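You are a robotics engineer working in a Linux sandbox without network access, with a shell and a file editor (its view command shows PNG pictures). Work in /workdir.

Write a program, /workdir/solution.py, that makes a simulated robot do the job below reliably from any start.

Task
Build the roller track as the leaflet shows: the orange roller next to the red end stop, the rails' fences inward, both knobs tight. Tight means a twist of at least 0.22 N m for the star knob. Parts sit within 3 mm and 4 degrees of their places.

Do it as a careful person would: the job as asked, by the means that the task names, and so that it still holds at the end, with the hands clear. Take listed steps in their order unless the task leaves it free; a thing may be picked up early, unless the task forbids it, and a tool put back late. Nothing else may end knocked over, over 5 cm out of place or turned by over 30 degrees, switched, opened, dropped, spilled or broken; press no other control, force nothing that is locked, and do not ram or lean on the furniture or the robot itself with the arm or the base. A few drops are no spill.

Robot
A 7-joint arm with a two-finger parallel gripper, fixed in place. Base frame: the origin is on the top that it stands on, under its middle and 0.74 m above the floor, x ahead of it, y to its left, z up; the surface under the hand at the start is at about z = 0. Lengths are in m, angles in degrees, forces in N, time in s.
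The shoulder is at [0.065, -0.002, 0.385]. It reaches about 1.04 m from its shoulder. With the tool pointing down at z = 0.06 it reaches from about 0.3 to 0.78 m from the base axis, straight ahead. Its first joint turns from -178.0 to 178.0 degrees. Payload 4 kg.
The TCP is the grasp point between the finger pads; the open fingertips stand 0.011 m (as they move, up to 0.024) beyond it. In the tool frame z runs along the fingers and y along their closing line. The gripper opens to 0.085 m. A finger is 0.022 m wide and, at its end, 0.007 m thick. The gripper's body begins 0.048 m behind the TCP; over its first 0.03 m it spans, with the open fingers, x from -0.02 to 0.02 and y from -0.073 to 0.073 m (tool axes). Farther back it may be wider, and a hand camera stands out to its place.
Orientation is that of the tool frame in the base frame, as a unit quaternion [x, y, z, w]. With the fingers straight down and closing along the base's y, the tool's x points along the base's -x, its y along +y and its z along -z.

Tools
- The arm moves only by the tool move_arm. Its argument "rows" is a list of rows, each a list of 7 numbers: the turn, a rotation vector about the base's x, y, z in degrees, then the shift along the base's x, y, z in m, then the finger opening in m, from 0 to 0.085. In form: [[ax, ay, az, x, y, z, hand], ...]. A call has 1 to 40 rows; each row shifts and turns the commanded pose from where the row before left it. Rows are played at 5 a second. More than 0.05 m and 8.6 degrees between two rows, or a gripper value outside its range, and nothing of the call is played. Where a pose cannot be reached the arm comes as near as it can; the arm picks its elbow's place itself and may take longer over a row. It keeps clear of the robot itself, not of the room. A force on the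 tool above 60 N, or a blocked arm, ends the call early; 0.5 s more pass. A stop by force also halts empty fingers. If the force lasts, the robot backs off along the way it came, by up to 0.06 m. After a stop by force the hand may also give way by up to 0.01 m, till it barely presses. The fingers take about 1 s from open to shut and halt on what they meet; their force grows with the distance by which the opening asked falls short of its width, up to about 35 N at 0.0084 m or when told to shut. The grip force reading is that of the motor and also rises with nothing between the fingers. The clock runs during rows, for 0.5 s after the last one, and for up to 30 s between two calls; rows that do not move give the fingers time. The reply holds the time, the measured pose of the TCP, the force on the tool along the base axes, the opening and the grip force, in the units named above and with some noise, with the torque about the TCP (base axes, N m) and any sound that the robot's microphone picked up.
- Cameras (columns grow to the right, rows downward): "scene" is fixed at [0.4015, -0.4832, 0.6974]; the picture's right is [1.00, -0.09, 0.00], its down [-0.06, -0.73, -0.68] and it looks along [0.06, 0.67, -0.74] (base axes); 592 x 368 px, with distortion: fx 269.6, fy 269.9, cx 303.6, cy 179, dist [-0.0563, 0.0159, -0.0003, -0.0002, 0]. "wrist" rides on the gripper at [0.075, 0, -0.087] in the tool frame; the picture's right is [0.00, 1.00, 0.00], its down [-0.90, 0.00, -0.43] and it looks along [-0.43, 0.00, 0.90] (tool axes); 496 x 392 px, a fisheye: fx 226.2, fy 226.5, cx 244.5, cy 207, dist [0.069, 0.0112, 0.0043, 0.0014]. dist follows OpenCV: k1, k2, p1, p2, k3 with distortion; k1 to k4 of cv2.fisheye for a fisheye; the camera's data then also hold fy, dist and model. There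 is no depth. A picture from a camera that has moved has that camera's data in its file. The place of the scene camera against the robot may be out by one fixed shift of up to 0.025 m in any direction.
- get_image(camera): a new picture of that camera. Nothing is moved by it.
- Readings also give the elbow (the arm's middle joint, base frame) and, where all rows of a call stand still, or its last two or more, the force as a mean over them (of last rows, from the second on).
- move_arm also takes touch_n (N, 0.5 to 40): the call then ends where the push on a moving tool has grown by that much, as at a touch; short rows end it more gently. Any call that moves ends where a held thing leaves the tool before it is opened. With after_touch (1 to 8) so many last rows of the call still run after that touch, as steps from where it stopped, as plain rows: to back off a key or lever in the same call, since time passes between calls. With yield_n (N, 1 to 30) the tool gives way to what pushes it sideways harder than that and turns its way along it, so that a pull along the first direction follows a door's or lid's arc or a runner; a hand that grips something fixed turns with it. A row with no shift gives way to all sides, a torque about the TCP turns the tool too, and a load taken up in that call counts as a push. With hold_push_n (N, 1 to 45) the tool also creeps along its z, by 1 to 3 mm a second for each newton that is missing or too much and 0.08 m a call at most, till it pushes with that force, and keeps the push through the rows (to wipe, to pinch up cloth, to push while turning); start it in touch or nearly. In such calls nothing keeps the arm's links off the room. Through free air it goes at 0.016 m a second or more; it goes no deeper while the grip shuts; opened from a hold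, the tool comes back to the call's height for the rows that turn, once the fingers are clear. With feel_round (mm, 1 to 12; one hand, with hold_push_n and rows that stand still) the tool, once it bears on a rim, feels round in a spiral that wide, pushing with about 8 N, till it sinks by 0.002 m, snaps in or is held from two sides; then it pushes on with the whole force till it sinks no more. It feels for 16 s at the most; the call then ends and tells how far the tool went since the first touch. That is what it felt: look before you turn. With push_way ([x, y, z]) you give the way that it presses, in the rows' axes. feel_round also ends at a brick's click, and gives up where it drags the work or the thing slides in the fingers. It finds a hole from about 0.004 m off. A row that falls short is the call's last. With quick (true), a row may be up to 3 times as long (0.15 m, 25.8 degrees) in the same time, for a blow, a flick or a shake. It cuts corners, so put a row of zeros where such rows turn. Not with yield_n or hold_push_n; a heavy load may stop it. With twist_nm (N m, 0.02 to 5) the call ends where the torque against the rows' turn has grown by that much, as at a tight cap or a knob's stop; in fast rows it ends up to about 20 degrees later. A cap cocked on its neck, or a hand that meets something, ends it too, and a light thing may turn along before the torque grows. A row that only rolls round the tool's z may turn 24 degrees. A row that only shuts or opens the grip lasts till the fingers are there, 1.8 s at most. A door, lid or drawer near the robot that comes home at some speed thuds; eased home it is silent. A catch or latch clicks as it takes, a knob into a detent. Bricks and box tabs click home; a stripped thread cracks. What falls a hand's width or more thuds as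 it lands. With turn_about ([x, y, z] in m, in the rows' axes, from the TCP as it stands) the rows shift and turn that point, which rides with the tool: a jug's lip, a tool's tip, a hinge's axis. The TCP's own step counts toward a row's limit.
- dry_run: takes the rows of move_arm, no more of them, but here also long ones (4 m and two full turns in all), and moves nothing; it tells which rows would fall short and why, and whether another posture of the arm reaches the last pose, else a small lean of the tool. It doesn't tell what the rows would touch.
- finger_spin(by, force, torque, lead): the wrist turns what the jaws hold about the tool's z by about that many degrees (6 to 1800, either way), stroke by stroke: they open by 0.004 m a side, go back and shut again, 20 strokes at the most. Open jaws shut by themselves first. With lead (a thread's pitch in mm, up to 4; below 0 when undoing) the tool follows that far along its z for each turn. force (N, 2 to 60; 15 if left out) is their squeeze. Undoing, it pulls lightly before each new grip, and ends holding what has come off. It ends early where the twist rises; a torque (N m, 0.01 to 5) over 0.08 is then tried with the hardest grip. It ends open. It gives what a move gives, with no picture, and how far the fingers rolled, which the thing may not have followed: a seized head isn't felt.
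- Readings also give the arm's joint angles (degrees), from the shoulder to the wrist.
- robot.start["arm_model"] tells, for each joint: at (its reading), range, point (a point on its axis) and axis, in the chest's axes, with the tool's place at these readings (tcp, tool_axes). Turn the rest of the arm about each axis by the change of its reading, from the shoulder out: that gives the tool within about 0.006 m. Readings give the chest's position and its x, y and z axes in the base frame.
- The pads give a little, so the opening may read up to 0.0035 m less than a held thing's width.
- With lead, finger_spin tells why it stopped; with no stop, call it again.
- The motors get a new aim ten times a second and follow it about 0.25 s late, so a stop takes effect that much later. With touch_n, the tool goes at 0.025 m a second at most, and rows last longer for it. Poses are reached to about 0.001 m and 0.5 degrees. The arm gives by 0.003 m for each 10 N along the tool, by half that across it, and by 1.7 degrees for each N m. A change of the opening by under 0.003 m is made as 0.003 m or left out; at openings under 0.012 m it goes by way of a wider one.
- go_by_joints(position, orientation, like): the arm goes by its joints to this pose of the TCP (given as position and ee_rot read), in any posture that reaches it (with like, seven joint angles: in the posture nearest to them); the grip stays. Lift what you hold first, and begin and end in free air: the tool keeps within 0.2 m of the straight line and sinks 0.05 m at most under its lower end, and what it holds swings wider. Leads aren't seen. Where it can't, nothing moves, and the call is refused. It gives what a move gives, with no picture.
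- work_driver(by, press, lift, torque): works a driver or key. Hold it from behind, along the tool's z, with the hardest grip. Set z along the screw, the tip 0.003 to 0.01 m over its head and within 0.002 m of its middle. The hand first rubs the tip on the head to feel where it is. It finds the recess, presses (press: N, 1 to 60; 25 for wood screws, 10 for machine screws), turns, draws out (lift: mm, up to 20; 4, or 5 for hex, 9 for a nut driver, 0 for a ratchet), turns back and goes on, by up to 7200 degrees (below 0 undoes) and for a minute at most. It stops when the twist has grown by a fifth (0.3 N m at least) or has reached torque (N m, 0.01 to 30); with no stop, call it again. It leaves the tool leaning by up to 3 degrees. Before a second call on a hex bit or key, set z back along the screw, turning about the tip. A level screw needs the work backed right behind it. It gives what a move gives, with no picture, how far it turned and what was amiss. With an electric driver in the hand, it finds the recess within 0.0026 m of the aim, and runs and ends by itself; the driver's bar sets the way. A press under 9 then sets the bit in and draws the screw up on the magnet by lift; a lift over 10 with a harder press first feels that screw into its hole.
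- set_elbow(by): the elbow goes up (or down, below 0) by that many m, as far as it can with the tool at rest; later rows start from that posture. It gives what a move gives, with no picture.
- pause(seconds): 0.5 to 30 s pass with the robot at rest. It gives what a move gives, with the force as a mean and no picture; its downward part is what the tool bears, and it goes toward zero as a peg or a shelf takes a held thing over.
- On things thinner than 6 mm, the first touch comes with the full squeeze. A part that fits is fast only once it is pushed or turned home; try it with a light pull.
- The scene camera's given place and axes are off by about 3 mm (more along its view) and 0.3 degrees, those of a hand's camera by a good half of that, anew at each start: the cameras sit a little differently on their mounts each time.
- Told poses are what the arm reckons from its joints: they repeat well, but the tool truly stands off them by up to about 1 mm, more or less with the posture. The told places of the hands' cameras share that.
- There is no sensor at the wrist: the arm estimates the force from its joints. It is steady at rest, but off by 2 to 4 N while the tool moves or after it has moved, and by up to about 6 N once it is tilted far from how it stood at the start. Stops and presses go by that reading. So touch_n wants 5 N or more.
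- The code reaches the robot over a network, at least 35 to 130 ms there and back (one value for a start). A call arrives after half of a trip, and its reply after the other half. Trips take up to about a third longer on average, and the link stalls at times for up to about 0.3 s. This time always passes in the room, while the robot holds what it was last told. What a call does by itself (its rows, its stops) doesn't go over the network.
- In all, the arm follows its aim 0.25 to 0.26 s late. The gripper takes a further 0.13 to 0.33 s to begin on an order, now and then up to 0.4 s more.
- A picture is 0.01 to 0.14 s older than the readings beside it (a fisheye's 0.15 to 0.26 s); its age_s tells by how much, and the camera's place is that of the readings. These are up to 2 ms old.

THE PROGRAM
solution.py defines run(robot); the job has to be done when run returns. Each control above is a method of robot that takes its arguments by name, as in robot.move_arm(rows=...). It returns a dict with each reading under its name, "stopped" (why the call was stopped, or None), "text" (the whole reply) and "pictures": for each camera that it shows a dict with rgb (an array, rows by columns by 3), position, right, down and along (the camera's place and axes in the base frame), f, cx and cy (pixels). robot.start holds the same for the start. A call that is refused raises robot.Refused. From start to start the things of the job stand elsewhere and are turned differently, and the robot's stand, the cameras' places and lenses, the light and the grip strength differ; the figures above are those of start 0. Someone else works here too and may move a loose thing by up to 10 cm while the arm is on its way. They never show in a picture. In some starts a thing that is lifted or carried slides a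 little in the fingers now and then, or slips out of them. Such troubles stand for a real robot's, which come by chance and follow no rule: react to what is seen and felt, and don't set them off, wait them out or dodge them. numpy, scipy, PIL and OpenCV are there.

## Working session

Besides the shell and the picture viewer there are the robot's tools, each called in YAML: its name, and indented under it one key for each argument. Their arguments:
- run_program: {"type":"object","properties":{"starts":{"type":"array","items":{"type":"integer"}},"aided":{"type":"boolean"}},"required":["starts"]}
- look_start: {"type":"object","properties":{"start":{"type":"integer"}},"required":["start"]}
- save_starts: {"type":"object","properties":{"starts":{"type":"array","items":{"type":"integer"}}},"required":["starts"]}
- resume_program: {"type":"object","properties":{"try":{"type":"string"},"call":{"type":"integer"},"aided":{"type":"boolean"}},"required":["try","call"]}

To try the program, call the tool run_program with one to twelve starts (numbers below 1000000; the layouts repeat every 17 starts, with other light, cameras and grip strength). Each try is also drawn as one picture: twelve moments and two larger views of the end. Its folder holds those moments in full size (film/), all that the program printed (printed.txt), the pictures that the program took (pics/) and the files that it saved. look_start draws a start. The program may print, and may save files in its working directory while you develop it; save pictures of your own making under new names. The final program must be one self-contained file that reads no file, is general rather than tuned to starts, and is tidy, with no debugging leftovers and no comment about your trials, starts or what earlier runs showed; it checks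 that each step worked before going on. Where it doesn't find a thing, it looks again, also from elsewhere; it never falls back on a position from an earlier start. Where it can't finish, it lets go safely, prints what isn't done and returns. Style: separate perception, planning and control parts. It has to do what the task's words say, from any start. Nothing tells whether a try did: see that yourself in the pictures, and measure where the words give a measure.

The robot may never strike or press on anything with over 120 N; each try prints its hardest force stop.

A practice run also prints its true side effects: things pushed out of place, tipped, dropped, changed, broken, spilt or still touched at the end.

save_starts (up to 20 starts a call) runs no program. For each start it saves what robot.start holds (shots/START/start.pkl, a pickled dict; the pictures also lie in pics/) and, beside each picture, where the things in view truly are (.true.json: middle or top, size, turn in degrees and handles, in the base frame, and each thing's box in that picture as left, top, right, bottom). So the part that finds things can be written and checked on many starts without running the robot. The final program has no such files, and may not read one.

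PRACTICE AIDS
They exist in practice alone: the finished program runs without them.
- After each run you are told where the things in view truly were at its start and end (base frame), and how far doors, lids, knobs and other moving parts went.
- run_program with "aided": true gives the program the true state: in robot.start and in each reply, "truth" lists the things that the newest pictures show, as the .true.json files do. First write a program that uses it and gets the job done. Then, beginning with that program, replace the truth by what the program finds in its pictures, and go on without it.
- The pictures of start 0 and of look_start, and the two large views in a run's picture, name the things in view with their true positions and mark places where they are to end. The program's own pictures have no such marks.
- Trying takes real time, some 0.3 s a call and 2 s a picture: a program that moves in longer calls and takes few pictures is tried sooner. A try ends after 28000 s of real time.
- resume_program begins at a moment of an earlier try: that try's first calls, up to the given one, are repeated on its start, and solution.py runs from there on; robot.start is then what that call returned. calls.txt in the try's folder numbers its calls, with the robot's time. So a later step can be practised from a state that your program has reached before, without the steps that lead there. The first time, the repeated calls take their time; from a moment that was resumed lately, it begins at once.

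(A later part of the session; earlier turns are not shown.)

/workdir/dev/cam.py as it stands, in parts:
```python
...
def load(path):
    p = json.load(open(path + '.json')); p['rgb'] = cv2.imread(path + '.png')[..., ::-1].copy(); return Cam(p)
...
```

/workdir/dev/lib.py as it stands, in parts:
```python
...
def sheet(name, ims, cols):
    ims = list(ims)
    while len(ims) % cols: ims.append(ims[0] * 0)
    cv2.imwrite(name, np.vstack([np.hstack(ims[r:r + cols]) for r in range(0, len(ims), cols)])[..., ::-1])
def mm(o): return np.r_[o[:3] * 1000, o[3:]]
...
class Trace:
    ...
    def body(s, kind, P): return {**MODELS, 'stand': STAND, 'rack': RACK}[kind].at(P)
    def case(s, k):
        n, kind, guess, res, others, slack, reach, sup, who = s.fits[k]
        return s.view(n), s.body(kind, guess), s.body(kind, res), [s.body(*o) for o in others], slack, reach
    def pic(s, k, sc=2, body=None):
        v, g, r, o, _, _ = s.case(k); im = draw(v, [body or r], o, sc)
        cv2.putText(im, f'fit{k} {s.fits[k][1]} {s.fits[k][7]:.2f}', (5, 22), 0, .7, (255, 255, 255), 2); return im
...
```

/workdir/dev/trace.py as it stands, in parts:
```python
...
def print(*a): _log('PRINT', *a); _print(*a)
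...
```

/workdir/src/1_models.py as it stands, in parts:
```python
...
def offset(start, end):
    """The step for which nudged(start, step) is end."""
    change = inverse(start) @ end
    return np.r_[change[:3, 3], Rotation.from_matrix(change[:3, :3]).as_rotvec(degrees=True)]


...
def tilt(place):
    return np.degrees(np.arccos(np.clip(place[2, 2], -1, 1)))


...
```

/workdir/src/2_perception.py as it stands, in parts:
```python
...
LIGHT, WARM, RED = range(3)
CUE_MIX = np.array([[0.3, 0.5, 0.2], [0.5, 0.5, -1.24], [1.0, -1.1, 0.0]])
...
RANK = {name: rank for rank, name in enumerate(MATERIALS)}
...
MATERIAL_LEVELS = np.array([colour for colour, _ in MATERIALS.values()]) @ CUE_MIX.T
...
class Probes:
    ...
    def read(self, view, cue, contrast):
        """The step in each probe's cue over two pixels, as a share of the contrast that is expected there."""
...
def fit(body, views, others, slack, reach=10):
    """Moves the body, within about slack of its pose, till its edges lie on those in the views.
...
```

```bash
cd /workdir && grep -v "rest 0" runs/031_start33/trace.txt | cut -c1-230 | sed -n 8,110p | grep -v "survey\|stock\|look_round" | head -60;  python3 - <<'E'
exec(open('/workdir/dev/lib.py').read())
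t=Trace('031_start33')
ks=[k for k,f in enumerate(t.fits) if 'confirm' in f[8] or 'fit_held' in f[8]]
print([(k,t.fits[k][0],round(t.fits[k][7],2)) for k in ks])
E
```

```text
    HUNT0 rail [347. -53.  14.] 4 views 18s s0.56 n1289 [349. -60.  12.] tilt 6 z [ 0.01 -0.1   1.  ] x [-1.   -0.06  0.  ] no 0.56
    HUNT1 rail [347. -54.  12.] 4 views 21s s0.50 n1206 [348. -58.  12.] tilt 5 z [-0.01  0.08  1.  ] x [-1.   -0.06 -0.  ] no 0.50
    HUNT2 rail [340. -57.   9.] 4 views 23s s0.55 n1181 [349. -60.  12.] tilt 11 z [ 0.02 -0.19  0.98] x [-1.   -0.06  0.  ] no 0.55
    HUNT3 rail [347. -54.  15.] 4 views 22s s0.49 n1206 [348. -58.  12.] tilt 4 z [-0.01  0.08  1.  ] x [-1.   -0.07 -0.  ] no 0.49
    RIGHT 0s [349. -58.  12.] tilt 0 z [0. 0. 1.] x [-1.   -0.06  0.  ] take [ -6.08   0.35   0.04   9.73 -12.    -0.  ] put [-20.93   0.34   0.04  21.78 -12.    -0.  ] w 0.003 78.0 -> [ 320. -141.   13.] tilt 0 z [ 0. -0.  1.] x 
#64 430.4 approach.travel.follow 11  [0.453, -0.0343, 0.1343] y4.0 p-11.9 r0.0 F [1.0, -1.4, 3.3] T [0.13, 0.16, 0.07] g 0.0216 0.0 J [-20, 35, -18, 127, 52, 10, -40] miss [ 0.1  0.3 -0.1 -0.   0.   0.5]
    fit23 v26 ranked.settle rail s0.78 n120 moved [-0.06 -1.11  0.37  0.01  0.   -0.36] at [349.2 -61.1   0.4] -176.7
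    fit24 v26 refit.settle rail s0.77 n120 moved [-0.05  0.    0.25  0.01  0.    0.  ] at [349.2 -61.1   0.6] -176.7
#67 433.1 take.follow 2  [0.4675, -0.0339, 0.0713] y3.1 p-12.2 r0.0 F [0.2, 0.4, 1.2] T [-0.18, 0.09, -0.04] g 0.0216 0.1 J [-4, 44, 3, 126, 55, -5, -46] miss [ 0.4 -0.8 -0.1  0.  -0.1 -0.2]
    fit25 v27 ranked.settle rail s0.92 n59 moved [-0.08 -0.25  0.18  0.01  0.01  0.06] at [349.2 -60.8   0.6] -176.7
#70 436.3 take.feel_to 1 ['touch_n'] [0.4739, -0.0323, 0.0369] y3.2 p-11.8 r-0.1 F [-1.4, 0.3, 1.9] T [-0.15, -0.06, -0.15] g 0.0216 0.0 J [1, 50, 10, 124, 54, -11, -47] miss [-0.5  0.1 -0.4 -0.2  0.1 -0.1]
#71 437.5 take.set_opening 1  [0.4738, -0.0325, 0.0368] y3.2 p-11.8 r-0.1 F [-0.5, 0.9, 2.0] T [-0.26, -0.12, -0.16] g 0.0029 28.9 J [1, 50, 10, 124, 54, -11, -47] miss [-0.6 -0.1 -0.5 -0.2  0.1 -0.1]
#72 438.8 take.follow 3  [0.4744, -0.0326, 0.0819] y3.2 p-12.1 r0.0 F [-0.3, -0.4, -1.8] T [0.06, -0.2, -0.05] g 0.0029 29.4 J [-8, 43, -2, 125, 59, 0, -49] miss [ 0.6 -0.1  0.1  0.1 -0.2  0. ]
#73 440.6 _s2.travel.follow 6  [0.4454, -0.1215, 0.1163] y0.7 p-11.8 r0.2 F [-0.8, 0.2, 0.1] T [-0.03, -0.22, -0.03] g 0.0029 29.3 J [-35, 39, -20, 125, 54, 10, -31] miss [-0.8  0.5 -0.5  0.1  0.1 -0.1]
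    fit26 v28 _s2.fit_held rail s0.90 n29 moved [ 0.74 -0.12 -0.    0.06  0.01  0.05] at [ 319.1 -144.    80.7] -179.3
    fit27 v28 _s2.fit_held rail s0.90 n29 moved [ 1.03 -0.12 -0.09  0.15 -0.22 -0.  ] at [ 318.9 -144.    80.6] -179.4
#77 446.7 set_down.travel.follow 4  [0.4463, -0.1221, 0.0662] y1.2 p-12.1 r-0.0 F [-0.1, 0.7, 0.0] T [-0.25, -0.2, 0.01] g 0.0029 29.3 J [-21, 45, 0, 126, 57, -5, -35] miss [ 0.   0.1 -0.5 -0.1 -0.1  0.4]
#78 448.5 _s2.set_down.feel_to 1 ['touch_n'] [0.4462, -0.1218, 0.0366] y0.6 p-11.8 r-0.1 F [0.5, -1.5, 2.8] T [0.33, -0.22, 0.11] g 0.0029 29.2 J [-14, 50, 9, 126, 56, -13, -36] miss [-0.1  0.4  0.9 -0.2  0.2 -0.2]
#79 449.8 set_down.release.set_opening 1  [0.4455, -0.1215, 0.0356] y0.6 p-12.1 r0.1 F [2.1, -0.4, 2.8] T [0.14, 0.32, 0.06] g 0.014 0.2 J [-13, 50, 9, 126, 55, -14, -35] miss [-0.8  0.7 -0.1 -0.1 -0.1 -0.2]
#80 450.6 set_down.release.follow 1  [0.4354, -0.1215, 0.0748] y0.6 p-12.1 r-0.1 F [0.5, 0.5, 2.1] T [-0.06, 0.01, 0.02] g 0.014 0.1 J [-20, 43, 2, 128, 60, -6, -38] miss [-1.7  0.1  0.1 -0.1 -0.  -0. ]
    HUNT4 rail [ 317. -132.   13.] 4 views 16s s0.54 n1187 [ 319. -142.   11.] tilt 5 z [ 0.   -0.08  1.  ] x [-1.   -0.01  0.  ] no 0.54
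#108 537.0 approach.travel.follow 12  [0.3195, -0.1239, 0.1343] y0.2 p0.0 r-0.1 F [-1.5, 1.0, 2.8] T [-0.26, -0.15, 0.07] g 0.022 0.0 J [-59, 40, -47, 134, 64, 32, -40] miss [ 0.9  0.1 -0.8 -0.1  0.  -0.2]
    fit60 v38 ranked.settle rail s0.43 n214 moved [ 0.22 -1.97  0.15  0.01  0.02 -0.08] at [ 319.  -143.1    0.2] -179.6
    fit61 v38 refit.settle rail s0.43 n213 moved [ 0.01  0.    0.11  0.01  0.02 -0.  ] at [ 319.  -143.1    0.3] -179.6
PRINT Setback: the rail is not where it was seen
#111 539.4 let_go 2  [0.3191, -0.1243, 0.2006] y0.3 p-0.2 r-0.3 F [-0.8, 0.1, 1.1] T [-0.18, -0.06, 0.07] g 0.022 0.1 J [-71, 33, -62, 131, 46, 42, -24] miss [-0.8 -0.2  0.5 -0.1 -0.1  0.1]
    HUNT5 rail [ 321. -141.   13.] 4 views 17s s0.61 n1190 [ 319. -142.   12.] tilt 7 z [ 0.01 -0.11  0.99] x [-1.   -0.01  0.01] no 0.61
    HUNT6 rail [ 317. -135.   16.] 4 views 16s s0.60 n1194 [ 319. -142.   12.] tilt 6 z [ 0.01 -0.1   1.  ] x [-1.   -0.01  0.01] no 0.60
    HUNT7 rail [ 318. -136.   17.] 4 views 13s s0.55 n1192 [ 319. -142.   11.] tilt 6 z [ 0.   -0.1   0.99] x [-1.   -0.01  0.  ] no 0.55
    HUNT8 rail [ 317. -136.   17.] 4 views 16s s0.54 n1203 [ 319. -142.   11.] tilt 5 z [ 0.01 -0.09  1.  ] x [-1.   -0.01  0.01] no 0.54
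#175 730.0 approach.travel.follow 11  [0.3193, -0.1227, 0.1345] y0.1 p-0.1 r0.1 F [-2.2, -0.2, 2.4] T [-0.02, -0.16, 0.06] g 0.0216 0.0 J [-64, 45, -56, 134, 69, 39, -45] miss [ 0.6  1.2 -0.5  0.1 -0.1 -0.3]
    fit94 v60 ranked.settle rail s0.46 n211 moved [ 0.02 -1.24 -0.19  0.01  0.01  0.06] at [ 319.2 -143.5   -0.2] -179.4
    fit95 v60 refit.settle rail s0.50 n211 moved [-0.01  0.03 -0.08  0.01  0.01  0.03] at [ 319.2 -143.5   -0.3] -179.4
PRINT Setback: the rail is not where it was seen
#178 732.4 let_go 2  [0.319, -0.124, 0.2004] y0.1 p-0.2 r-0.1 F [-0.4, -0.2, 1.0] T [-0.15, -0.14, -0.06] g 0.0216 0.0 J [-74, 38, -70, 130, 52, 47, -31] miss [-0.3 -1.3  0.3 -0.1 -0.1 -0. ]
    HUNT9 rail [ 316. -138.   11.] 4 views 15s s0.60 n1189 [ 319. -142.   11.] tilt 6 z [ 0.   -0.1   0.99] x [-1.   -0.01  0.  ] no 0.60
    HUNT10 rail [ 317. -138.   12.] 4 views 14s s0.55 n1197 [ 319. -142.   11.] tilt 5 z [ 0.01 -0.09  1.  ] x [-1.   -0.01  0.  ] no 0.55
    HUNT11 rail [ 314. -153.   47.] 4 views 15s s0.60 n1263 [ 319. -143.   12.] tilt 5 z [ 0.01 -0.1   1.  ] x [-1.   -0.01  0.01] no 0.60
[(23, 26, np.float64(0.78)), (24, 26, np.float64(0.77)), (25, 27, np.float64(0.92)), (26, 28, np.float64(0.9)), (27, 28, np.float64(0.9)), (60, 38, np.float64(0.43)), (61, 38, np.float64(0.43)), (94, 60, np.float64(0.46)), (95, 60, np.float64(0.5)), (118, 78, np.float64(0.57)), (119, 78, np.float64(0.57)), (151, 92, np.float64(0.53)), (152, 92, np.float64(0.53)), (185, 118, np.float64(0.5)), (186, 118, np.float64(0.51)), (225, 136, np.float64(0.51)), (226, 136, np.float64(0.5)), (259, 150, np.float64(0.58)), (260, 150, np.float64(0.57)), (281, 164, np.float64(0.59)), (282, 164, np.float64(0.6))]
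```

```bash
cd /workdir && python3 - <<'E'
exec(open('/workdir/dev/lib.py').read())
for r in ('029_start33','030_start33','031_start33'):
    t=Trace(r); print(r, t.d['views'][-1][2][1]*1000, [(k,f[0],round(f[7],2)) for k,f in enumerate(t.fits) if f[1]=='rail' and 'search' in f[8]][:10])
t=Trace('031_start33'); u=Trace('030_start33')
sheet('m1.png',[t.pic(61),u.pic(83),t.pic(119),t.pic(24)],2)
E
sed -n 1,215p src/2_perception.py
```

```text
029_start33 [-3.25  0.35  1.44] [(3, 8, np.float64(0.9)), (4, 8, np.float64(0.55)), (5, 7, np.float64(0.58)), (6, 7, np.float64(0.88)), (90, 37, np.float64(0.52)), (91, 37, np.float64(0.82)), (92, 37, np.float64(0.82)), (93, 38, np.float64(0.52)), (94, 38, np.float64(0.82)), (95, 38, np.float64(0.82))]
030_start33 [-3.37  0.15  1.59] [(15, 7, np.float64(0.56)), (16, 7, np.float64(0.71)), (17, 7, np.float64(0.71)), (32, 13, np.float64(0.41)), (33, 13, np.float64(0.39)), (34, 13, np.float64(0.42)), (64, 25, np.float64(0.33)), (65, 25, np.float64(0.47)), (66, 25, np.float64(0.46)), (79, 35, np.float64(0.69))]
031_start33 [-3.25  0.13  1.68] [(14, 7, np.float64(0.43)), (15, 7, np.float64(0.5)), (16, 7, np.float64(0.52)), (38, 30, np.float64(0.32)), (39, 30, np.float64(0.51)), (40, 30, np.float64(0.51)), (85, 41, np.float64(0.63)), (86, 41, np.float64(0.5)), (87, 41, np.float64(0.66)), (106, 62, np.float64(0.51))]


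# ======================================================================================
# Perception: pictures, fitting a model's edges to them, and searching the bench
# ======================================================================================

WOOD = np.array([0.86, 0.78, 0.66])

# Three cues, each a mix of red, green and blue: lightness, warmth and redness. Bare wood has neither of the last two.
LIGHT, WARM, RED = range(3)
CUE_MIX = np.array([[0.3, 0.5, 0.2], [0.5, 0.5, -1.24], [1.0, -1.1, 0.0]])

# The materials by rank, each with its rough colour and the cue that tells it from those further down.
MATERIALS = {
    "unknown": ((0.15, 0.15, 0.15), LIGHT),
    "yellow": ((0.85, 0.72, 0.24), WARM),
    "red": ((0.62, 0.17, 0.15), RED),
    "orange": ((0.88, 0.52, 0.22), WARM),
    "black": ((0.17, 0.17, 0.17), LIGHT),
    "dark": ((0.32, 0.32, 0.32), LIGHT),
    "steel": ((0.58, 0.57, 0.56), LIGHT),
    "hole": ((0.45, 0.40, 0.34), LIGHT),
    "bright": ((0.85, 0.85, 0.85), WARM),
    "wood": (WOOD, LIGHT),
}
RANK = {name: rank for rank, name in enumerate(MATERIALS)}
MATERIAL_CUE = np.array([cue for _, cue in MATERIALS.values()])
MATERIAL_LEVELS = np.array([colour for colour, _ in MATERIALS.values()]) @ CUE_MIX.T

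Fit = namedtuple("Fit", "body support seen")
Mount = namedtuple("Mount", "told error")  # the camera's told pose in the tool frame, and how far off that it truly is


def cast(bodies, eye, rays):
    """The depth and the material that each ray meets first; wood where it meets no body."""
    depth, material = np.full(len(rays), np.inf), np.full(len(rays), RANK["wood"])
    for body in bodies:
        to_middle = body.middle - eye
        near = np.flatnonzero(to_middle @ to_middle - (rays @ to_middle) ** 2 < body.bounds.half @ body.bounds.half)
        for solid in body.solids if len(near) else ():
            place = body.pose @ solid.place
            enter, by_top = solid.hit(transform(inverse(place), eye), rays[near] @ place[:3, :3])
            nearer = enter < depth[near]
            depth[near[nearer]] = enter[nearer]
            material[near[nearer]] = np.where(by_top[nearer], RANK[solid.material], RANK[solid.side])
    return depth, material


def camera_pose(picture):
    """The camera's pose as it is told: x to the picture's right, y down it, z along the view."""
    result = pose(*picture["position"])
    result[:3, :3] = Rotation.from_matrix([picture["right"], picture["down"], picture["along"]]).as_matrix().T
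    return result


class View:
    """A picture of the hand's fisheye camera, with its colours balanced on the bench's wood."""

    FIELD = 1.12  # radians from the axis, up to which the picture is used

    def __init__(self, picture, opening, mount):
        told = camera_pose(picture)
        self.tool, self.opening = told @ inverse(mount.told), opening
        self.eye, self.axes = told[:3, 3] + self.tool[:3, :3] @ mount.error, told[:3, :3].T
        self.focal = np.array([picture["f"], picture.get("fy", picture["f"])])
        self.centre = np.array([picture["cx"], picture["cy"]])
        self.lens = np.r_[np.asarray(picture["dist"])[3::-1], 1.0]
        self.size = np.array(picture["rgb"].shape[1::-1])
        self.hand = make_hand(round(opening, 3)).at(self.tool)
        self.colours = self.balance(picture["rgb"].astype(float)).astype(np.float32)
        self.cues = (self.colours @ CUE_MIX.T).astype(np.float32)

    @staticmethod
    def balance(rgb):
        pixels = rgb[::3, ::3].reshape(-1, 3)
        saturation = 1 - pixels[:, 2] / (pixels[:, 0] + 1)
        woody = pixels[(saturation > 0.1) & (saturation < 0.42) & (pixels[:, 1] > 90) & (pixels[:, 0] >= pixels[:, 1])]
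        return rgb * (WOOD / np.median(woody, axis=0) if len(woody) > 200 else 1 / 255)

    def project(self, points):
        """The pixels of points in the base frame, and whether each is inside the picture."""
        local = (points - self.eye) @ self.axes.T
        angle = np.arctan2(np.hypot(local[..., 0], local[..., 1]), local[..., 2])
        bent = angle * np.polyval(self.lens, angle ** 2)
        pixels = self.centre + self.focal * unit(local[..., :2]) * bent[..., None]
        return pixels, (angle < self.FIELD) & ((pixels > 3) & (pixels < self.size - 4)).all(axis=-1)

    def rays(self, pixels):
        flat = (pixels - self.centre) / self.focal
        angle = bent = np.linalg.norm(flat, axis=-1, keepdims=True)
        for _ in range(12):
            angle = bent / np.polyval(self.lens, angle ** 2)
        return np.concatenate([unit(flat) * np.sin(angle), np.cos(angle)], axis=-1) @ self.axes

    def sample(self, image, pixels):
        x, y = pixels[..., 0].astype(np.float32), pixels[..., 1].astype(np.float32)
        return cv2.remap(image, x, y, cv2.INTER_LINEAR, borderMode=cv2.BORDER_REPLICATE)


class Probes:
    """Short lines across a body's visible edges in one view, and how much the picture steps along each."""

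    STEP = 0.5

    def __init__(self, view, body, others, reach):
        local, directions = body.edges(view.eye)
        points, directions = transform(body.pose, local), directions @ body.pose[:3, :3].T
        pixels, inside = view.project(points)
        along = view.project(points + 1e-4 * directions)[0] - pixels
        across = unit(along[:, ::-1] * [1, -1])
        distance = np.linalg.norm(points - view.eye, axis=1)
        inside &= np.linalg.norm(along, axis=1) > 0.25e-4 * view.focal[0] / distance

        bodies = [body] + list(others) + ([] if body.kind == "fingers" else [view.hand])
        flanks = [pixels + side * across for side in (0.9, -0.9, 3.5, -3.5)]
        depth, material = (found.reshape(4, -1) for found in cast(bodies, view.eye, view.rays(np.vstack(flanks))))
        cue = MATERIAL_CUE[material[:2].min(axis=0)]
        contrast = MATERIAL_LEVELS[material[0], cue] - MATERIAL_LEVELS[material[1], cue]
        exposed = cast(bodies, view.eye, unit(points - view.eye))[0] > distance - 0.0006
        keep = inside & exposed & (np.abs(contrast) > 0.1) & (material != RANK["unknown"]).all(axis=0)

        self.index, self.local, self.pixels, self.across = np.flatnonzero(keep), local[keep], pixels[keep], across[keep]
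        self.shifts = np.arange(-reach, reach + 0.1, self.STEP)
        self.steps = self.read(view, cue[keep], contrast[keep])
        self.levers = np.stack([((view.project(transform(nudged(body.pose, step), self.local))[0] - self.pixels)
                                 * self.across).sum(axis=1) / step.sum()
                                for step in np.diag([1e-5] * 3 + [1e-3] * 3)], axis=1)

    def read(self, view, cue, contrast):
        """The step in each probe's cue over two pixels, as a share of the contrast that is expected there."""
        if not len(cue):
            return np.zeros((0, len(self.shifts)))
        shifts = np.arange(self.shifts[0] - 1, self.shifts[-1] + 1.1, self.STEP)
        line = self.pixels[:, None] + shifts[:, None] * self.across[:, None]
        beside = 0.8 * self.across[:, None, ::-1] * [1, -1]
        cues = sum(view.sample(view.cues, line + side * beside) for side in (-1, 0, 1)) / 3
        levels = cues[np.arange(len(cue)), :, cue]
        return (levels[:, 4:] - levels[:, :-4]) / contrast[:, None]

    def peaks(self):
        """How far along each probe its edge lies, and whether there is one."""
        steps = self.steps
        crest = (steps[:, 1:-1] >= steps[:, :-2]) & (steps[:, 1:-1] > steps[:, 2:])
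        merit = crest * steps[:, 1:-1] * (1 - 0.6 * (self.shifts[1:-1] / self.shifts[-1]) ** 2)
        best, rows = merit.argmax(axis=1) + 1, np.arange(len(steps))
        before, top, after = (steps[rows, best + i] for i in (-1, 0, 1))
        between = 0.5 * (before - after) / np.minimum(before - 2 * top + after, -1e-6)
        return self.shifts[best] + self.STEP * np.clip(between, -0.5, 0.5), crest[rows, best - 1] & (top > 0.18)


def coarse_step(probes, slack):
    """Tries steps on a grid over the three freest ways to move, and returns the one that lays most edges right."""
    levers, steps = np.vstack([p.levers for p in probes]), np.vstack([p.steps for p in probes])
    some = slice(None, None, 1 + len(levers) // 300)
    levers, steps = levers[some], np.pad(np.clip(steps[some], 0, 0.5), ((0, 0), (1, 1)))
    steps = ndimage.maximum_filter1d(steps, 3, axis=1)
    reach = probes[0].shifts[-1]
    pixels_per_unit = np.percentile(np.abs(levers), 90, axis=0) + 1e-9
    spans = np.minimum(2.5 * slack * pixels_per_unit, reach)
    free = np.argsort(-spans)[:3]
    ranges = [np.linspace(-span, span, 2 * int(span / 1.2) + 1) / scale if way in free and span > 1.2 else [0.0]
              for way, (span, scale) in enumerate(zip(spans, pixels_per_unit))]
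    trials = np.stack(np.meshgrid(*ranges), axis=-1).reshape(-1, 6)
    columns = np.clip(np.rint((trials @ levers.T + reach) / Probes.STEP) + 1, 0, steps.shape[1] - 1).astype(int)
    merit = steps[np.arange(len(levers)), columns].mean(axis=1) - 0.002 * ((trials / slack) ** 2).sum(axis=1)
    return trials[merit.argmax()]


def fit(body, views, others, slack, reach=10):
    """Moves the body, within about slack of its pose, till its edges lie on those in the views.

    slack holds three shifts and three turns in the body's axes; reach is how many pixels off it may be.
    The result's support is the share of the edges in sight that were found, and seen is their number.
    """
    slack, guess = np.asarray(slack, float), body.pose
    support, seen = 0.0, 0
    for stage, stage_reach in enumerate((reach, 3.0, 2.0, 2.0)):
        probes = [Probes(view, body, others, stage_reach) for view in views]
        levers = np.vstack([p.levers for p in probes])
        seen = len(levers)
        if seen < 12:
            return Fit(body, 0.0, seen)
        if stage == 0:
            body = body.at(nudged(body.pose, coarse_step(probes, slack)))
            continue
        misses, found = (np.concatenate(column) for column in zip(*[p.peaks() for p in probes]))
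        step, drift = np.zeros(6), offset(guess, body.pose)
        for _ in range(6):
            weights = found / (1 + ((misses - levers @ step) / (0.25 * stage_reach)) ** 2)
            normal = (levers.T * weights) @ levers + np.diag(slack ** -2.0)
            step = np.linalg.solve(normal, (levers.T * weights) @ misses - drift / slack ** 2)
        body = body.at(nudged(body.pose, step))
        support = np.mean(found & (np.abs(misses - levers @ step) < 0.8))
    return Fit(body, support, seen)


def ranked(fits):
    return sorted(fits, key=lambda result: -result.support)


def best_of(fits):
    return ranked(fits)[0]


def calibrate(shots):
    """Finds the hand camera's mount from (picture, told tool pose) pairs that show the open fingers."""
    mounts = [inverse(tool) @ camera_pose(picture) for picture, tool in shots]
    told = nudged(mounts[0], np.mean([offset(mounts[0], mount) for mount in mounts], axis=0))
    errors = []
    for picture, _ in shots:
        view = View(picture, WIDE_OPEN, Mount(told, np.zeros(3)))
        found = fit(make_fingers(WIDE_OPEN).at(view.tool), [view], [], [0.002] * 3 + [0.01] * 3, reach=12)
        if found.support > 0.75:
            errors.append(offset(found.body.pose, view.tool)[:3])
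    return Mount(told, np.median(errors, axis=0) if errors else np.zeros(3))
```

View /workdir/m1.png

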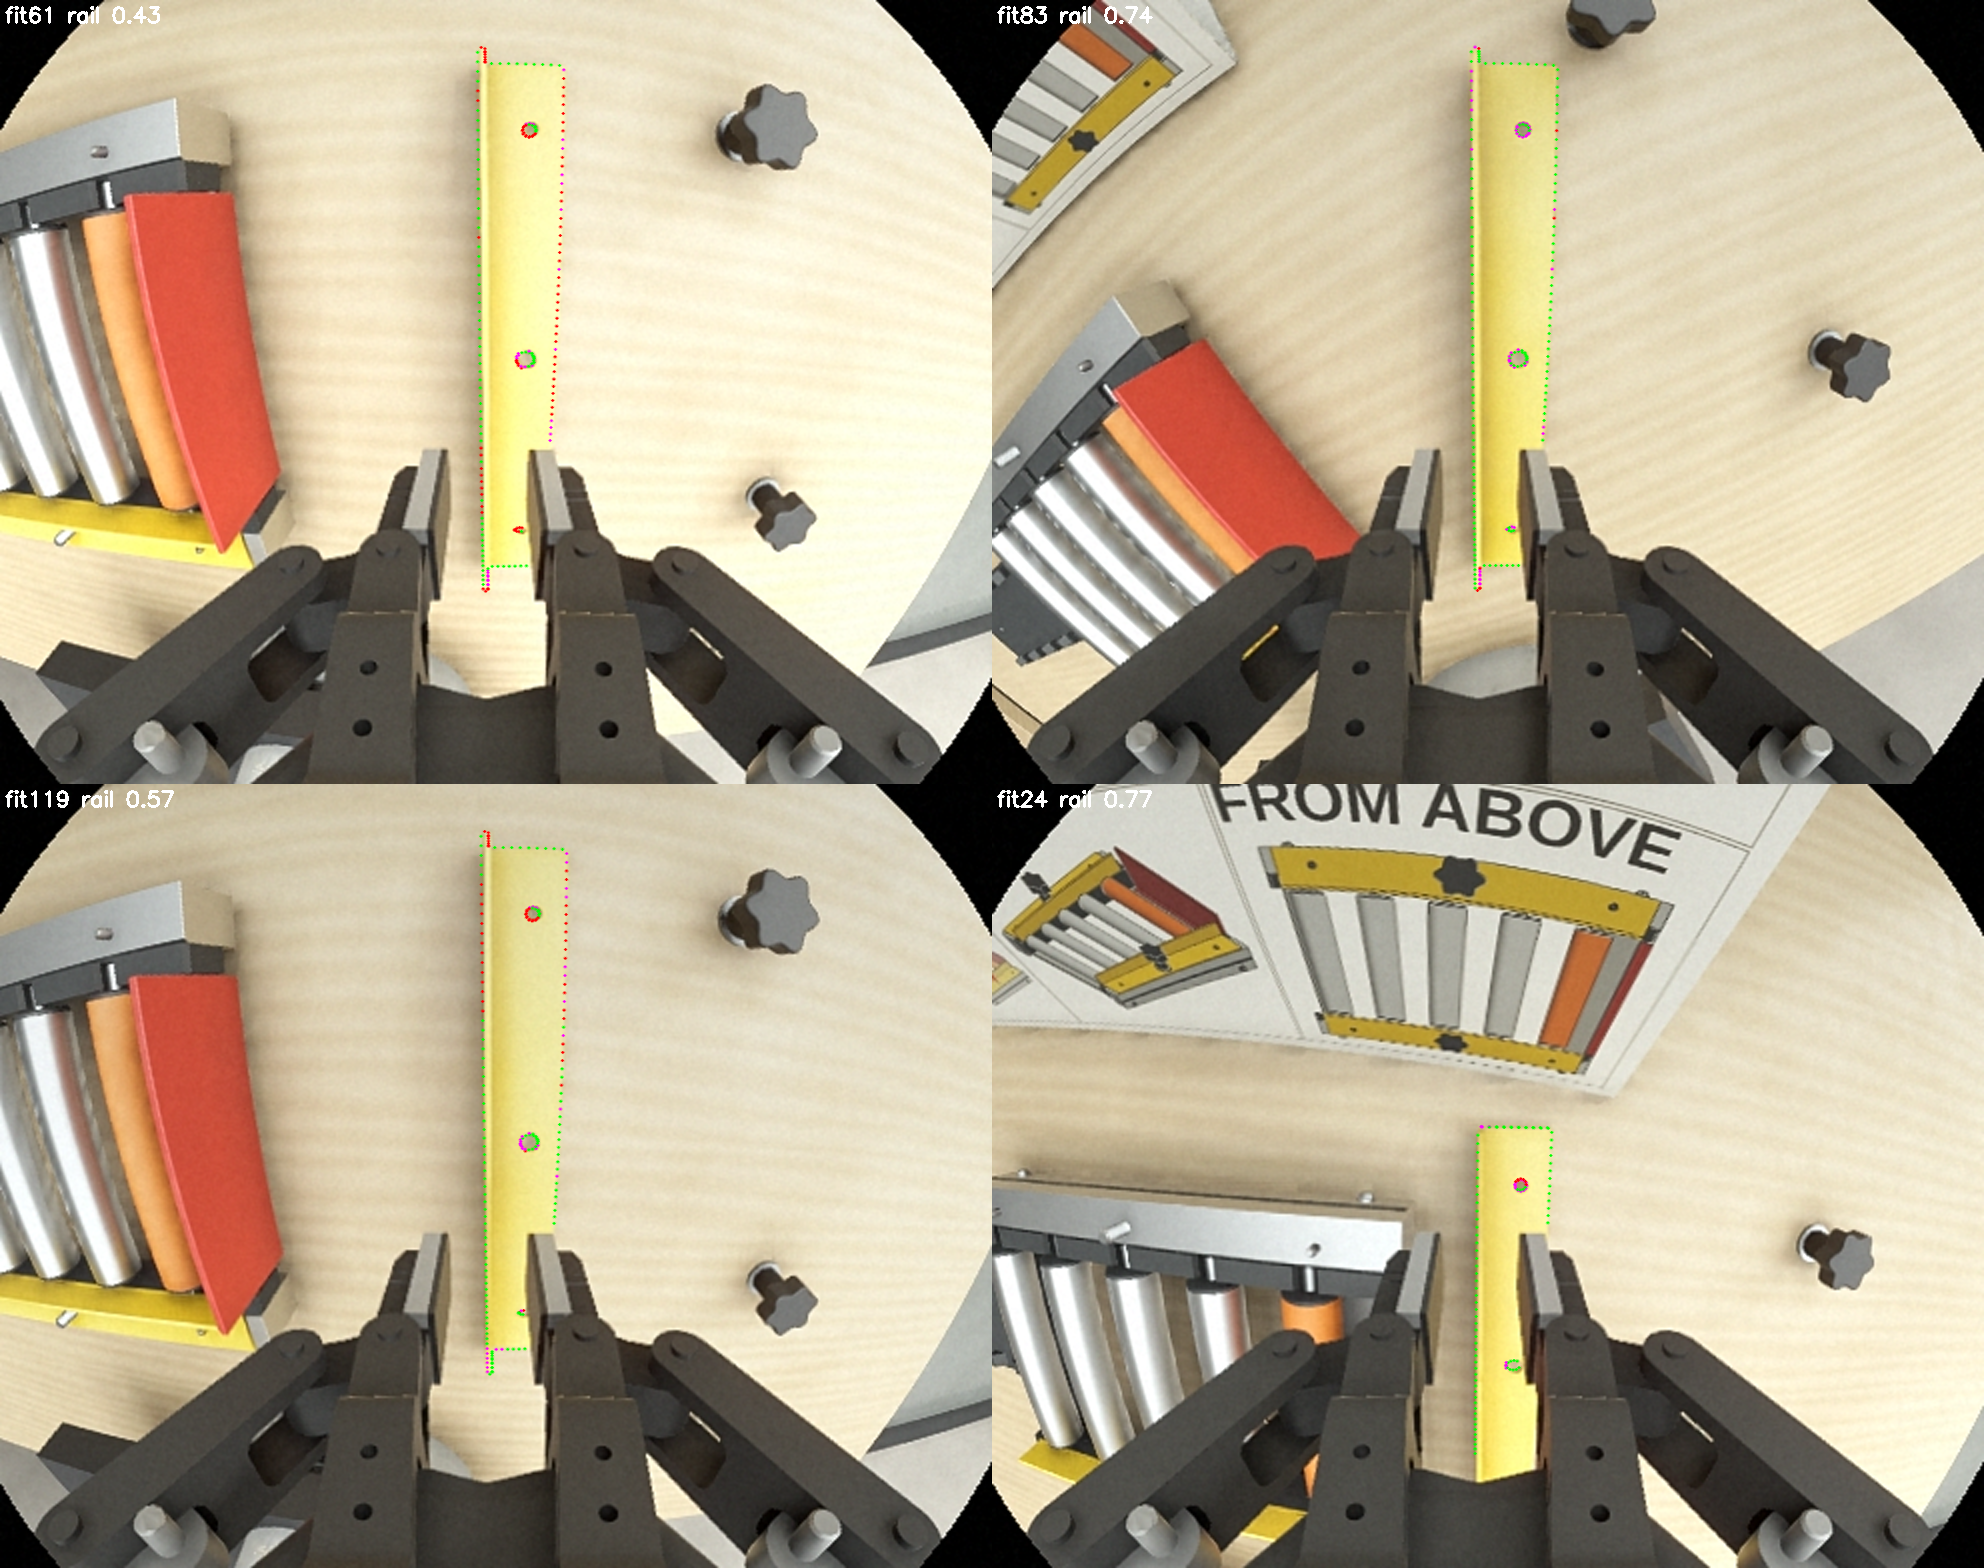

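```bash
cd /workdir && python3 - <<'E'
exec(open('/workdir/dev/lib.py').read())
t=Trace('031_start33'); u=Trace('030_start33')
for tr,k in ((t,61),(u,83)):
    v,g,r,o,_,_=tr.case(k)
    for y in (100,150,200):
        x0=270 if y<160 else 268
        print(k,y,'R',v.rgb[y,x0:x0+16,0],'\n      G',v.rgb[y,x0:x0+16,1],'\n      B',v.rgb[y,x0:x0+16,2],'\n      W',v.cues[y,x0:x0+16,WARM].round(2))
print(MATERIAL_LEVELS[RANK['yellow']],MATERIAL_LEVELS[RANK['wood']])
E
cat > dev/m4.py <<'E'
exec(open('/workdir/dev/lib.py').read())
rows=[]
for f in sorted(glob.glob('runs/0[12]*/trace.pkl'))+sorted(glob.glob('runs/03*/trace.pkl')):
    if f<'runs/017': continue
    d=pickle.load(open(f,'rb')); S={}
    for k,(n,kind,g,r,o,sl,reach,sup,who) in enumerate(d['fits']):
        if kind=='rail' and tilt(g)<3:
            w='confirm' if 'confirm' in who else 'held' if 'fit_held' in who else 'seat' if 'inspect' in who else None
            if w: S.setdefault(w,{}); S[w][n]=max(S[w].get(n,0),sup)
    rows.append((f.split('/')[1],{w:sorted(round(float(x),2) for x in s.values()) for w,s in S.items()}))
for w in ('confirm','held','seat'):
    a=np.array([x for _,s in rows for x in s.get(w,[])]); print(w,len(a),np.percentile(a,[1,3,5,10,25,50]))
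for n,s in rows:
    if s.get('confirm') and any(.3<x<.76 for x in s['confirm']): print(n,s)
E
python3 dev/m4.py
```

```text
61 100 R [255 254 255 255 254 255 255 255 253 252 255 249 242 243 246 247] 
      G [253 252 253 255 254 254 254 252 250 250 253 242 232 234 236 236] 
      B [186 184 186 188 185 186 186 184 183 182 189 191 195 204 208 207] 
      W [ 0.1   0.11  0.1   0.1   0.11  0.1   0.1   0.11  0.11  0.11  0.09  0.05  0.01 -0.03 -0.03 -0.03]
61 150 R [255 255 255 255 255 255 255 255 255 255 246 246 252 252 250 253] 
      G [255 255 253 253 255 255 255 255 254 250 235 234 238 240 241 241] 
      B [190 191 189 189 191 192 193 190 191 196 192 198 205 208 208 210] 
      W [ 0.09  0.08  0.09  0.09  0.08  0.08  0.08  0.09  0.08  0.06  0.03  0.   -0.01 -0.02 -0.02 -0.02]
61 200 R [255 255 255 255 255 254 252 253 255 253 250 249 248 251 253 253] 
      G [255 254 254 255 255 254 252 252 252 247 238 236 236 239 239 239] 
      B [176 175 175 179 181 178 176 177 183 191 195 200 200 203 204 204] 
      W [0.15 0.15 0.15 0.13 0.13 0.14 0.14 0.13 0.11 0.07 0.03 0.   0.   0.   0.   0.  ]
83 100 R [240 240 242 241 241 241 240 239 242 243 241 231 222 223 226 226] 
      G [230 230 233 233 234 235 234 231 233 234 231 222 213 214 217 217] 
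      B [159 161 164 164 165 165 164 163 165 163 164 167 173 182 188 189] 
      W [ 0.16  0.16  0.15  0.15  0.15  0.15  0.15  0.15  0.15  0.16  0.15  0.1   0.04 -0.   -0.02 -0.02]
83 150 R [246 244 244 245 247 246 249 252 249 237 227 228 228 228 228 228] 
      G [238 237 237 238 240 238 241 241 240 227 214 213 212 214 216 215] 
      B [160 159 159 161 165 164 163 164 166 168 172 179 180 182 183 182] 
      W [0.19 0.19 0.19 0.18 0.17 0.17 0.18 0.19 0.17 0.11 0.05 0.02 0.01 0.01 0.01 0.01]
83 200 R [250 246 248 250 252 254 251 252 242 222 221 224 223 224 229 232] 
      G [238 235 238 239 241 242 240 240 228 204 204 208 208 208 215 219] 
      B [140 139 142 142 145 147 145 149 151 150 165 174 176 177 182 185] 
      W [0.29 0.28 0.27 0.28 0.27 0.27 0.27 0.25 0.2  0.12 0.05 0.03 0.01 0.01 0.01 0.01]
[0.66 0.49 0.06] [0.78 0.   0.  ]
confirm 456 [0.01 0.52 0.74 0.84 0.88 0.92]
held 188 [0.76 0.82 0.83 0.85 0.88 0.91]
seat 178 [0.61 0.63 0.66 0.69 0.76 0.82]
017_start204 {'confirm': [0.54, 0.89, 0.9, 0.9, 0.91, 0.95], 'held': [0.93, 0.95], 'seat': [0.78, 0.88]}
022_start6 {'confirm': [0.74, 0.82, 0.89, 0.93, 0.94, 0.96], 'held': [0.88, 0.9], 'seat': [0.88, 0.91]}
024_start0 {'confirm': [0.64, 0.82, 0.9, 0.93, 0.95, 0.96], 'held': [0.77, 0.89, 0.94], 'seat': [0.73, 0.86, 0.86]}
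025_start15 {'confirm': [0.39, 0.9, 0.92, 0.95, 0.95, 0.96], 'held': [0.95, 0.97], 'seat': [0.85, 0.9]}
026_start262 {'confirm': [0.51, 0.86, 0.88, 0.92, 0.92, 0.93], 'held': [0.88, 0.91], 'seat': [0.85, 0.88]}
029_start30 {'confirm': [0.63, 0.69, 0.82, 0.88, 0.9, 0.95], 'held': [0.89, 0.92], 'seat': [0.73, 0.84]}
030_start33 {'confirm': [0.74, 0.75, 0.93, 0.98], 'held': [0.85], 'seat': [0.63]}
031_start33 {'confirm': [0.43, 0.5, 0.51, 0.51, 0.53, 0.57, 0.58, 0.6, 0.78, 0.92], 'held': [0.9]}
```

```bash
cd /workdir && cat > dev/m5.py <<'E'
exec(open('/workdir/dev/lib.py').read())
BASE=MATERIAL_LEVELS.copy()
def setc(y,o):
    MATERIAL_LEVELS[:]=BASE
    if y: MATERIAL_LEVELS[RANK['yellow']]=np.array(y)@CUE_MIX.T; MATERIAL_LEVELS[RANK['orange']]=np.array(o)@CUE_MIX.T
part=int(sys.argv[1]); out=[]
F=[f for f in sorted(glob.glob('runs/0*/trace.pkl')) if f>='runs/022']
for f in F[part::2]:
    t=Trace(f.split('/')[1]); n_search=0
    for k,(n,kind,g,r,o,sl,reach,sup,who) in enumerate(t.fits):
        if kind not in('rail','orange roller'): continue
        w='confirm' if 'confirm' in who else 'held' if 'fit_held' in who else 'seat' if 'inspect' in who else 'search' if 'search' in who else None
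        if w is None or (who[-2]=='refit' and w!='held'): continue
        if w=='search':
            n_search+=1
            if n_search>14: continue
        v,G,R,O,_,_=t.case(k); res=[]
        for y,oo in ((None,None),((0.88,0.78,0.45),(0.9,0.6,0.36))):
            setc(y,oo); res.append(fit(G,[v],O,sl,reach))
        out.append((f.split('/')[1],k,kind,w,res[0].support,res[1].support,mm(offset(res[0].body.pose,res[1].body.pose))))
pickle.dump(out,open(f'/tmp/m5_{part}.pkl','wb'))
E
(time python3 dev/m5.py 0) 2>&1 | grep real & python3 dev/m5.py 1; wait
cat > dev/m6.py <<'E'
import pickle, numpy as np
np.set_printoptions(precision=2,suppress=True,linewidth=200)
O=sum([pickle.load(open(f'/tmp/m5_{p}.pkl','rb')) for p in (0,1)],[])
for kind in ('rail','orange roller'):
    for w in ('confirm','held','seat','search'):
        S=[o for o in O if o[2]==kind and o[3]==w]; a=np.array([o[4:6] for o in S]); d=np.array([o[6] for o in S]); good=a[:,0]>.6
        print(kind,w,len(S),'old',np.percentile(a[:,0],[1,5,25,50]),'new',np.percentile(a[:,1],[1,5,25,50]),'diff99',np.percentile(np.abs(d[good]),99,axis=0))
        for o in S:
            if abs(o[4]-o[5])>.1 and (w!='search' or o[5]>.6) or (w!='search' and np.abs(o[6][:3]).max()>1 and o[4]>.5): print('    ',o[0],o[1],'%.2f -> %.2f'%o[4:6],o[6])
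E
python3 dev/m6.py
```

```text
real	4m49.029s
rail confirm 326 old [0.03 0.6  0.87 0.92] new [0.03 0.68 0.87 0.92] diff99 [0.17 0.15 0.2  0.01 0.01 0.09]
     025_start15 13 0.39 -> 0.09 [ 0.07  6.95  0.33  0.01 -0.    2.25]
     030_start33 69 0.97 -> 0.65 [  8.36 -12.13   2.06   0.04   0.21   2.23]
     022_start12 87 0.77 -> 0.89 [-0.02  0.1  -0.08  0.01  0.   -0.05]
     028_start257 26 0.59 -> 0.59 [ 1.31  0.34 -0.16 -0.01  0.01 -0.23]
     031_start33 60 0.43 -> 0.57 [ 0.02  0.15  0.35  0.03  0.01 -0.1 ]
     031_start33 94 0.46 -> 0.64 [-0.07  0.22  0.37  0.04  0.02 -0.15]
     031_start33 118 0.57 -> 0.69 [-0.09 -0.02  0.11  0.01  0.01  0.03]
     031_start33 151 0.53 -> 0.71 [-0.23  0.2   0.01  0.02  0.01 -0.08]
     031_start33 185 0.50 -> 0.66 [-0.06  0.    0.13  0.02  0.01 -0.04]
     031_start33 225 0.51 -> 0.68 [-0.24  0.07  0.11  0.02  0.01 -0.02]
     031_start33 259 0.58 -> 0.73 [-0.11  0.17  0.14  0.02  0.01 -0.07]
     031_start33 281 0.59 -> 0.72 [-0.1   0.28  0.06  0.01  0.   -0.21]
rail held 248 old [0.68 0.81 0.87 0.91] new [0.67 0.82 0.89 0.91] diff99 [0.22 0.1  0.3  0.16 0.43 0.13]
     026_start257 131 0.50 -> 0.62 [-0.5   0.22 -0.73 -0.57  0.27  0.27]
     026_start257 132 0.70 -> 0.83 [-0.24  0.   -0.13  0.17 -0.8  -0.21]
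rail seat 117 old [0.59 0.67 0.76 0.82] new [0.66 0.7  0.77 0.84] diff99 [0.39 0.26 1.27 0.33 0.75 0.11]
     022_start13 84 0.59 -> 0.73 [-0.56  0.14 -0.01  0.05 -0.18  0.05]
     024_start12 199 0.76 -> 0.74 [-0.07 -0.23  1.86 -0.34  0.78  0.06]
     024_start15 174 0.89 -> 0.87 [-0.03  0.28 -1.31 -0.04 -1.04 -0.23]
     025_start5 26 0.82 -> 0.92 [-0.05  0.08 -0.21 -0.04 -0.12 -0.06]
     030_start33 89 0.63 -> 0.73 [ 0.01  0.16 -1.04 -0.02  0.54  0.1 ]
     022_start1 121 0.57 -> 0.68 [-0.04  0.29  0.33  0.11  0.07 -0.16]
     022_start15 72 0.78 -> 0.89 [-0.06  0.   -0.03 -0.05 -0.02 -0.01]
rail search 437 old [0.11 0.34 0.51 0.62] new [0.14 0.45 0.54 0.63] diff99 [0.53 0.15 0.13 0.   0.01 0.04]
     022_start0 6 0.76 -> 0.92 [-0.06  0.02  0.06  0.    0.    0.01]
     022_start16 7 0.80 -> 0.96 [ 0.16  0.01 -0.09  0.    0.    0.02]
     023_start245 7 0.88 -> 0.98 [-0.04 -0.   -0.07  0.    0.   -0.01]
     023_start249 7 0.77 -> 0.90 [ 0.05 -0.12 -0.04 -0.    0.    0.03]
     023_start249 95 0.86 -> 0.97 [-0.09 -0.02  0.04 -0.   -0.    0.04]
     023_start249 98 0.86 -> 0.97 [-0.04 -0.01  0.05 -0.   -0.    0.04]
     023_start249 100 0.86 -> 0.97 [-0.03 -0.01  0.05 -0.   -0.    0.04]
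     024_start0 6 0.79 -> 0.91 [0.06 0.06 0.04 0.   0.   0.04]
     024_start0 9 0.79 -> 0.91 [0.   0.05 0.02 0.   0.   0.03]
     026_start257 6 0.78 -> 0.93 [ 0.04 -0.03  0.1  -0.    0.01 -0.01]
     026_start257 12 0.78 -> 0.94 [ 0.01 -0.02  0.09 -0.    0.01 -0.01]
     026_start261 9 0.81 -> 0.93 [ 0.1   0.05 -0.09  0.    0.   -0.02]
     026_start263 6 0.78 -> 0.91 [ 0.06  0.   -0.07 -0.   -0.   -0.02]
     026_start265 6 0.75 -> 0.89 [ 0.05 -0.01 -0.06 -0.   -0.   -0.02]
     026_start265 12 0.75 -> 0.89 [ 0.04  0.   -0.08 -0.   -0.01 -0.01]
     027_start257 5 0.78 -> 0.93 [ 0.08  0.01  0.03 -0.    0.   -0.01]
     027_start257 11 0.77 -> 0.93 [ 0.05 -0.01  0.02 -0.    0.   -0.01]
     029_start29 8 0.87 -> 0.98 [ 0.15 -0.04  0.05 -0.    0.   -0.03]
     029_start31 5 0.72 -> 0.90 [-0.04  0.14  0.04  0.   -0.   -0.04]
     030_start33 16 0.69 -> 0.81 [ 0.09 -0.04  0.01 -0.    0.    0.  ]
     030_start33 79 0.68 -> 0.83 [ 0.03 -0.07  0.06 -0.    0.    0.02]
     023_start246 16 0.82 -> 0.95 [-0.09 -0.03  0.01 -0.   -0.    0.  ]
     023_start246 20 0.81 -> 0.94 [-0.13 -0.02  0.   -0.   -0.    0.01]
     023_start248 6 0.79 -> 0.91 [-0.01  0.01 -0.01 -0.   -0.    0.  ]
     024_start11 31 0.71 -> 0.82 [ 0.15 -0.15  0.01 -0.    0.   -0.01]
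     024_start11 116 0.76 -> 0.89 [-0.04 -0.07  0.05 -0.   -0.    0.01]
     026_start258 6 0.79 -> 0.91 [-0.4   0.05 -0.04 -0.   -0.01 -0.01]
     026_start258 83 0.79 -> 0.92 [-0.09 -0.02 -0.    0.   -0.    0.  ]
     026_start260 7 0.84 -> 0.97 [-0.23 -0.01  0.03 -0.   -0.    0.  ]
     026_start260 11 0.80 -> 0.96 [-0.06 -0.02 -0.05 -0.   -0.   -0.02]
     026_start262 8 0.87 -> 0.98 [ 0.06 -0.02  0.01  0.   -0.   -0.02]
     026_start266 7 0.80 -> 0.92 [ 0.06 -0.07 -0.   -0.    0.    0.02]
     028_start257 12 0.77 -> 0.95 [ 0.04  0.   -0.02  0.   -0.   -0.  ]
     028_start257 16 0.77 -> 0.95 [ 0.01  0.01 -0.02  0.   -0.   -0.  ]
     029_start25 15 0.86 -> 0.97 [-0.08 -0.   -0.05  0.   -0.   -0.  ]
     029_start27 6 0.81 -> 0.91 [ 0.01 -0.01 -0.03 -0.   -0.   -0.03]
     029_start33 91 0.82 -> 0.93 [-0.08 -0.05 -0.01 -0.    0.    0.  ]
     031_start33 15 0.34 -> 0.69 [-0.07  0.23  0.17  0.   -0.   -0.13]
     031_start33 39 0.41 -> 0.82 [-0.15 -0.56 -0.05 -0.01 -0.01  0.16]
     031_start33 85 0.63 -> 0.84 [-0.05  0.11  0.36  0.01 -0.    0.02]
     031_start33 86 0.49 -> 0.65 [ 0.05  0.29 -0.23 -0.02  0.01  0.01]
     031_start33 142 0.20 -> 0.62 [-0.13 -1.63  0.25  0.03 -0.   -0.12]
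     031_start33 143 0.31 -> 0.80 [ 0.26 -0.96 -0.24 -0.02 -0.01  0.07]
     031_start33 167 0.64 -> 0.87 [0.05 0.12 0.21 0.   0.   0.01]
orange roller confirm 126 old [0.82 0.87 0.91 0.93] new [0.82 0.87 0.91 0.93] diff99 [0.01 0.01 0.03 0.   0.01 0.01]
orange roller held 128 old [0.61 0.7  0.74 0.77] new [0.66 0.71 0.74 0.77] diff99 [0.53 0.39 2.24 0.   1.72 0.32]
     024_start0 155 0.80 -> 0.80 [-0.6   0.34 -2.27  0.    1.82  0.25]
     026_start257 77 0.59 -> 0.75 [-0.03  0.14 -0.21 -0.    0.05  0.15]
     024_start14 166 0.77 -> 0.76 [-0.72  0.4  -2.61 -0.    1.98  0.34]
     024_start4 131 0.82 -> 0.70 [ 0.01 -0.49  0.39 -0.   -0.04 -0.53]
     024_start4 132 0.80 -> 0.78 [ 0.33 -0.32  2.14 -0.   -1.45 -0.27]
orange roller seat 58 old [0.75 0.76 0.81 0.83] new [0.75 0.76 0.81 0.83] diff99 [0.01 0.01 0.03 0.   0.03 0.01]
orange roller search 152 old [0.08 0.09 0.14 0.53] new [0.07 0.11 0.15 0.33] diff99 [1.85 3.71 0.66 0.   0.07 1.79]
```

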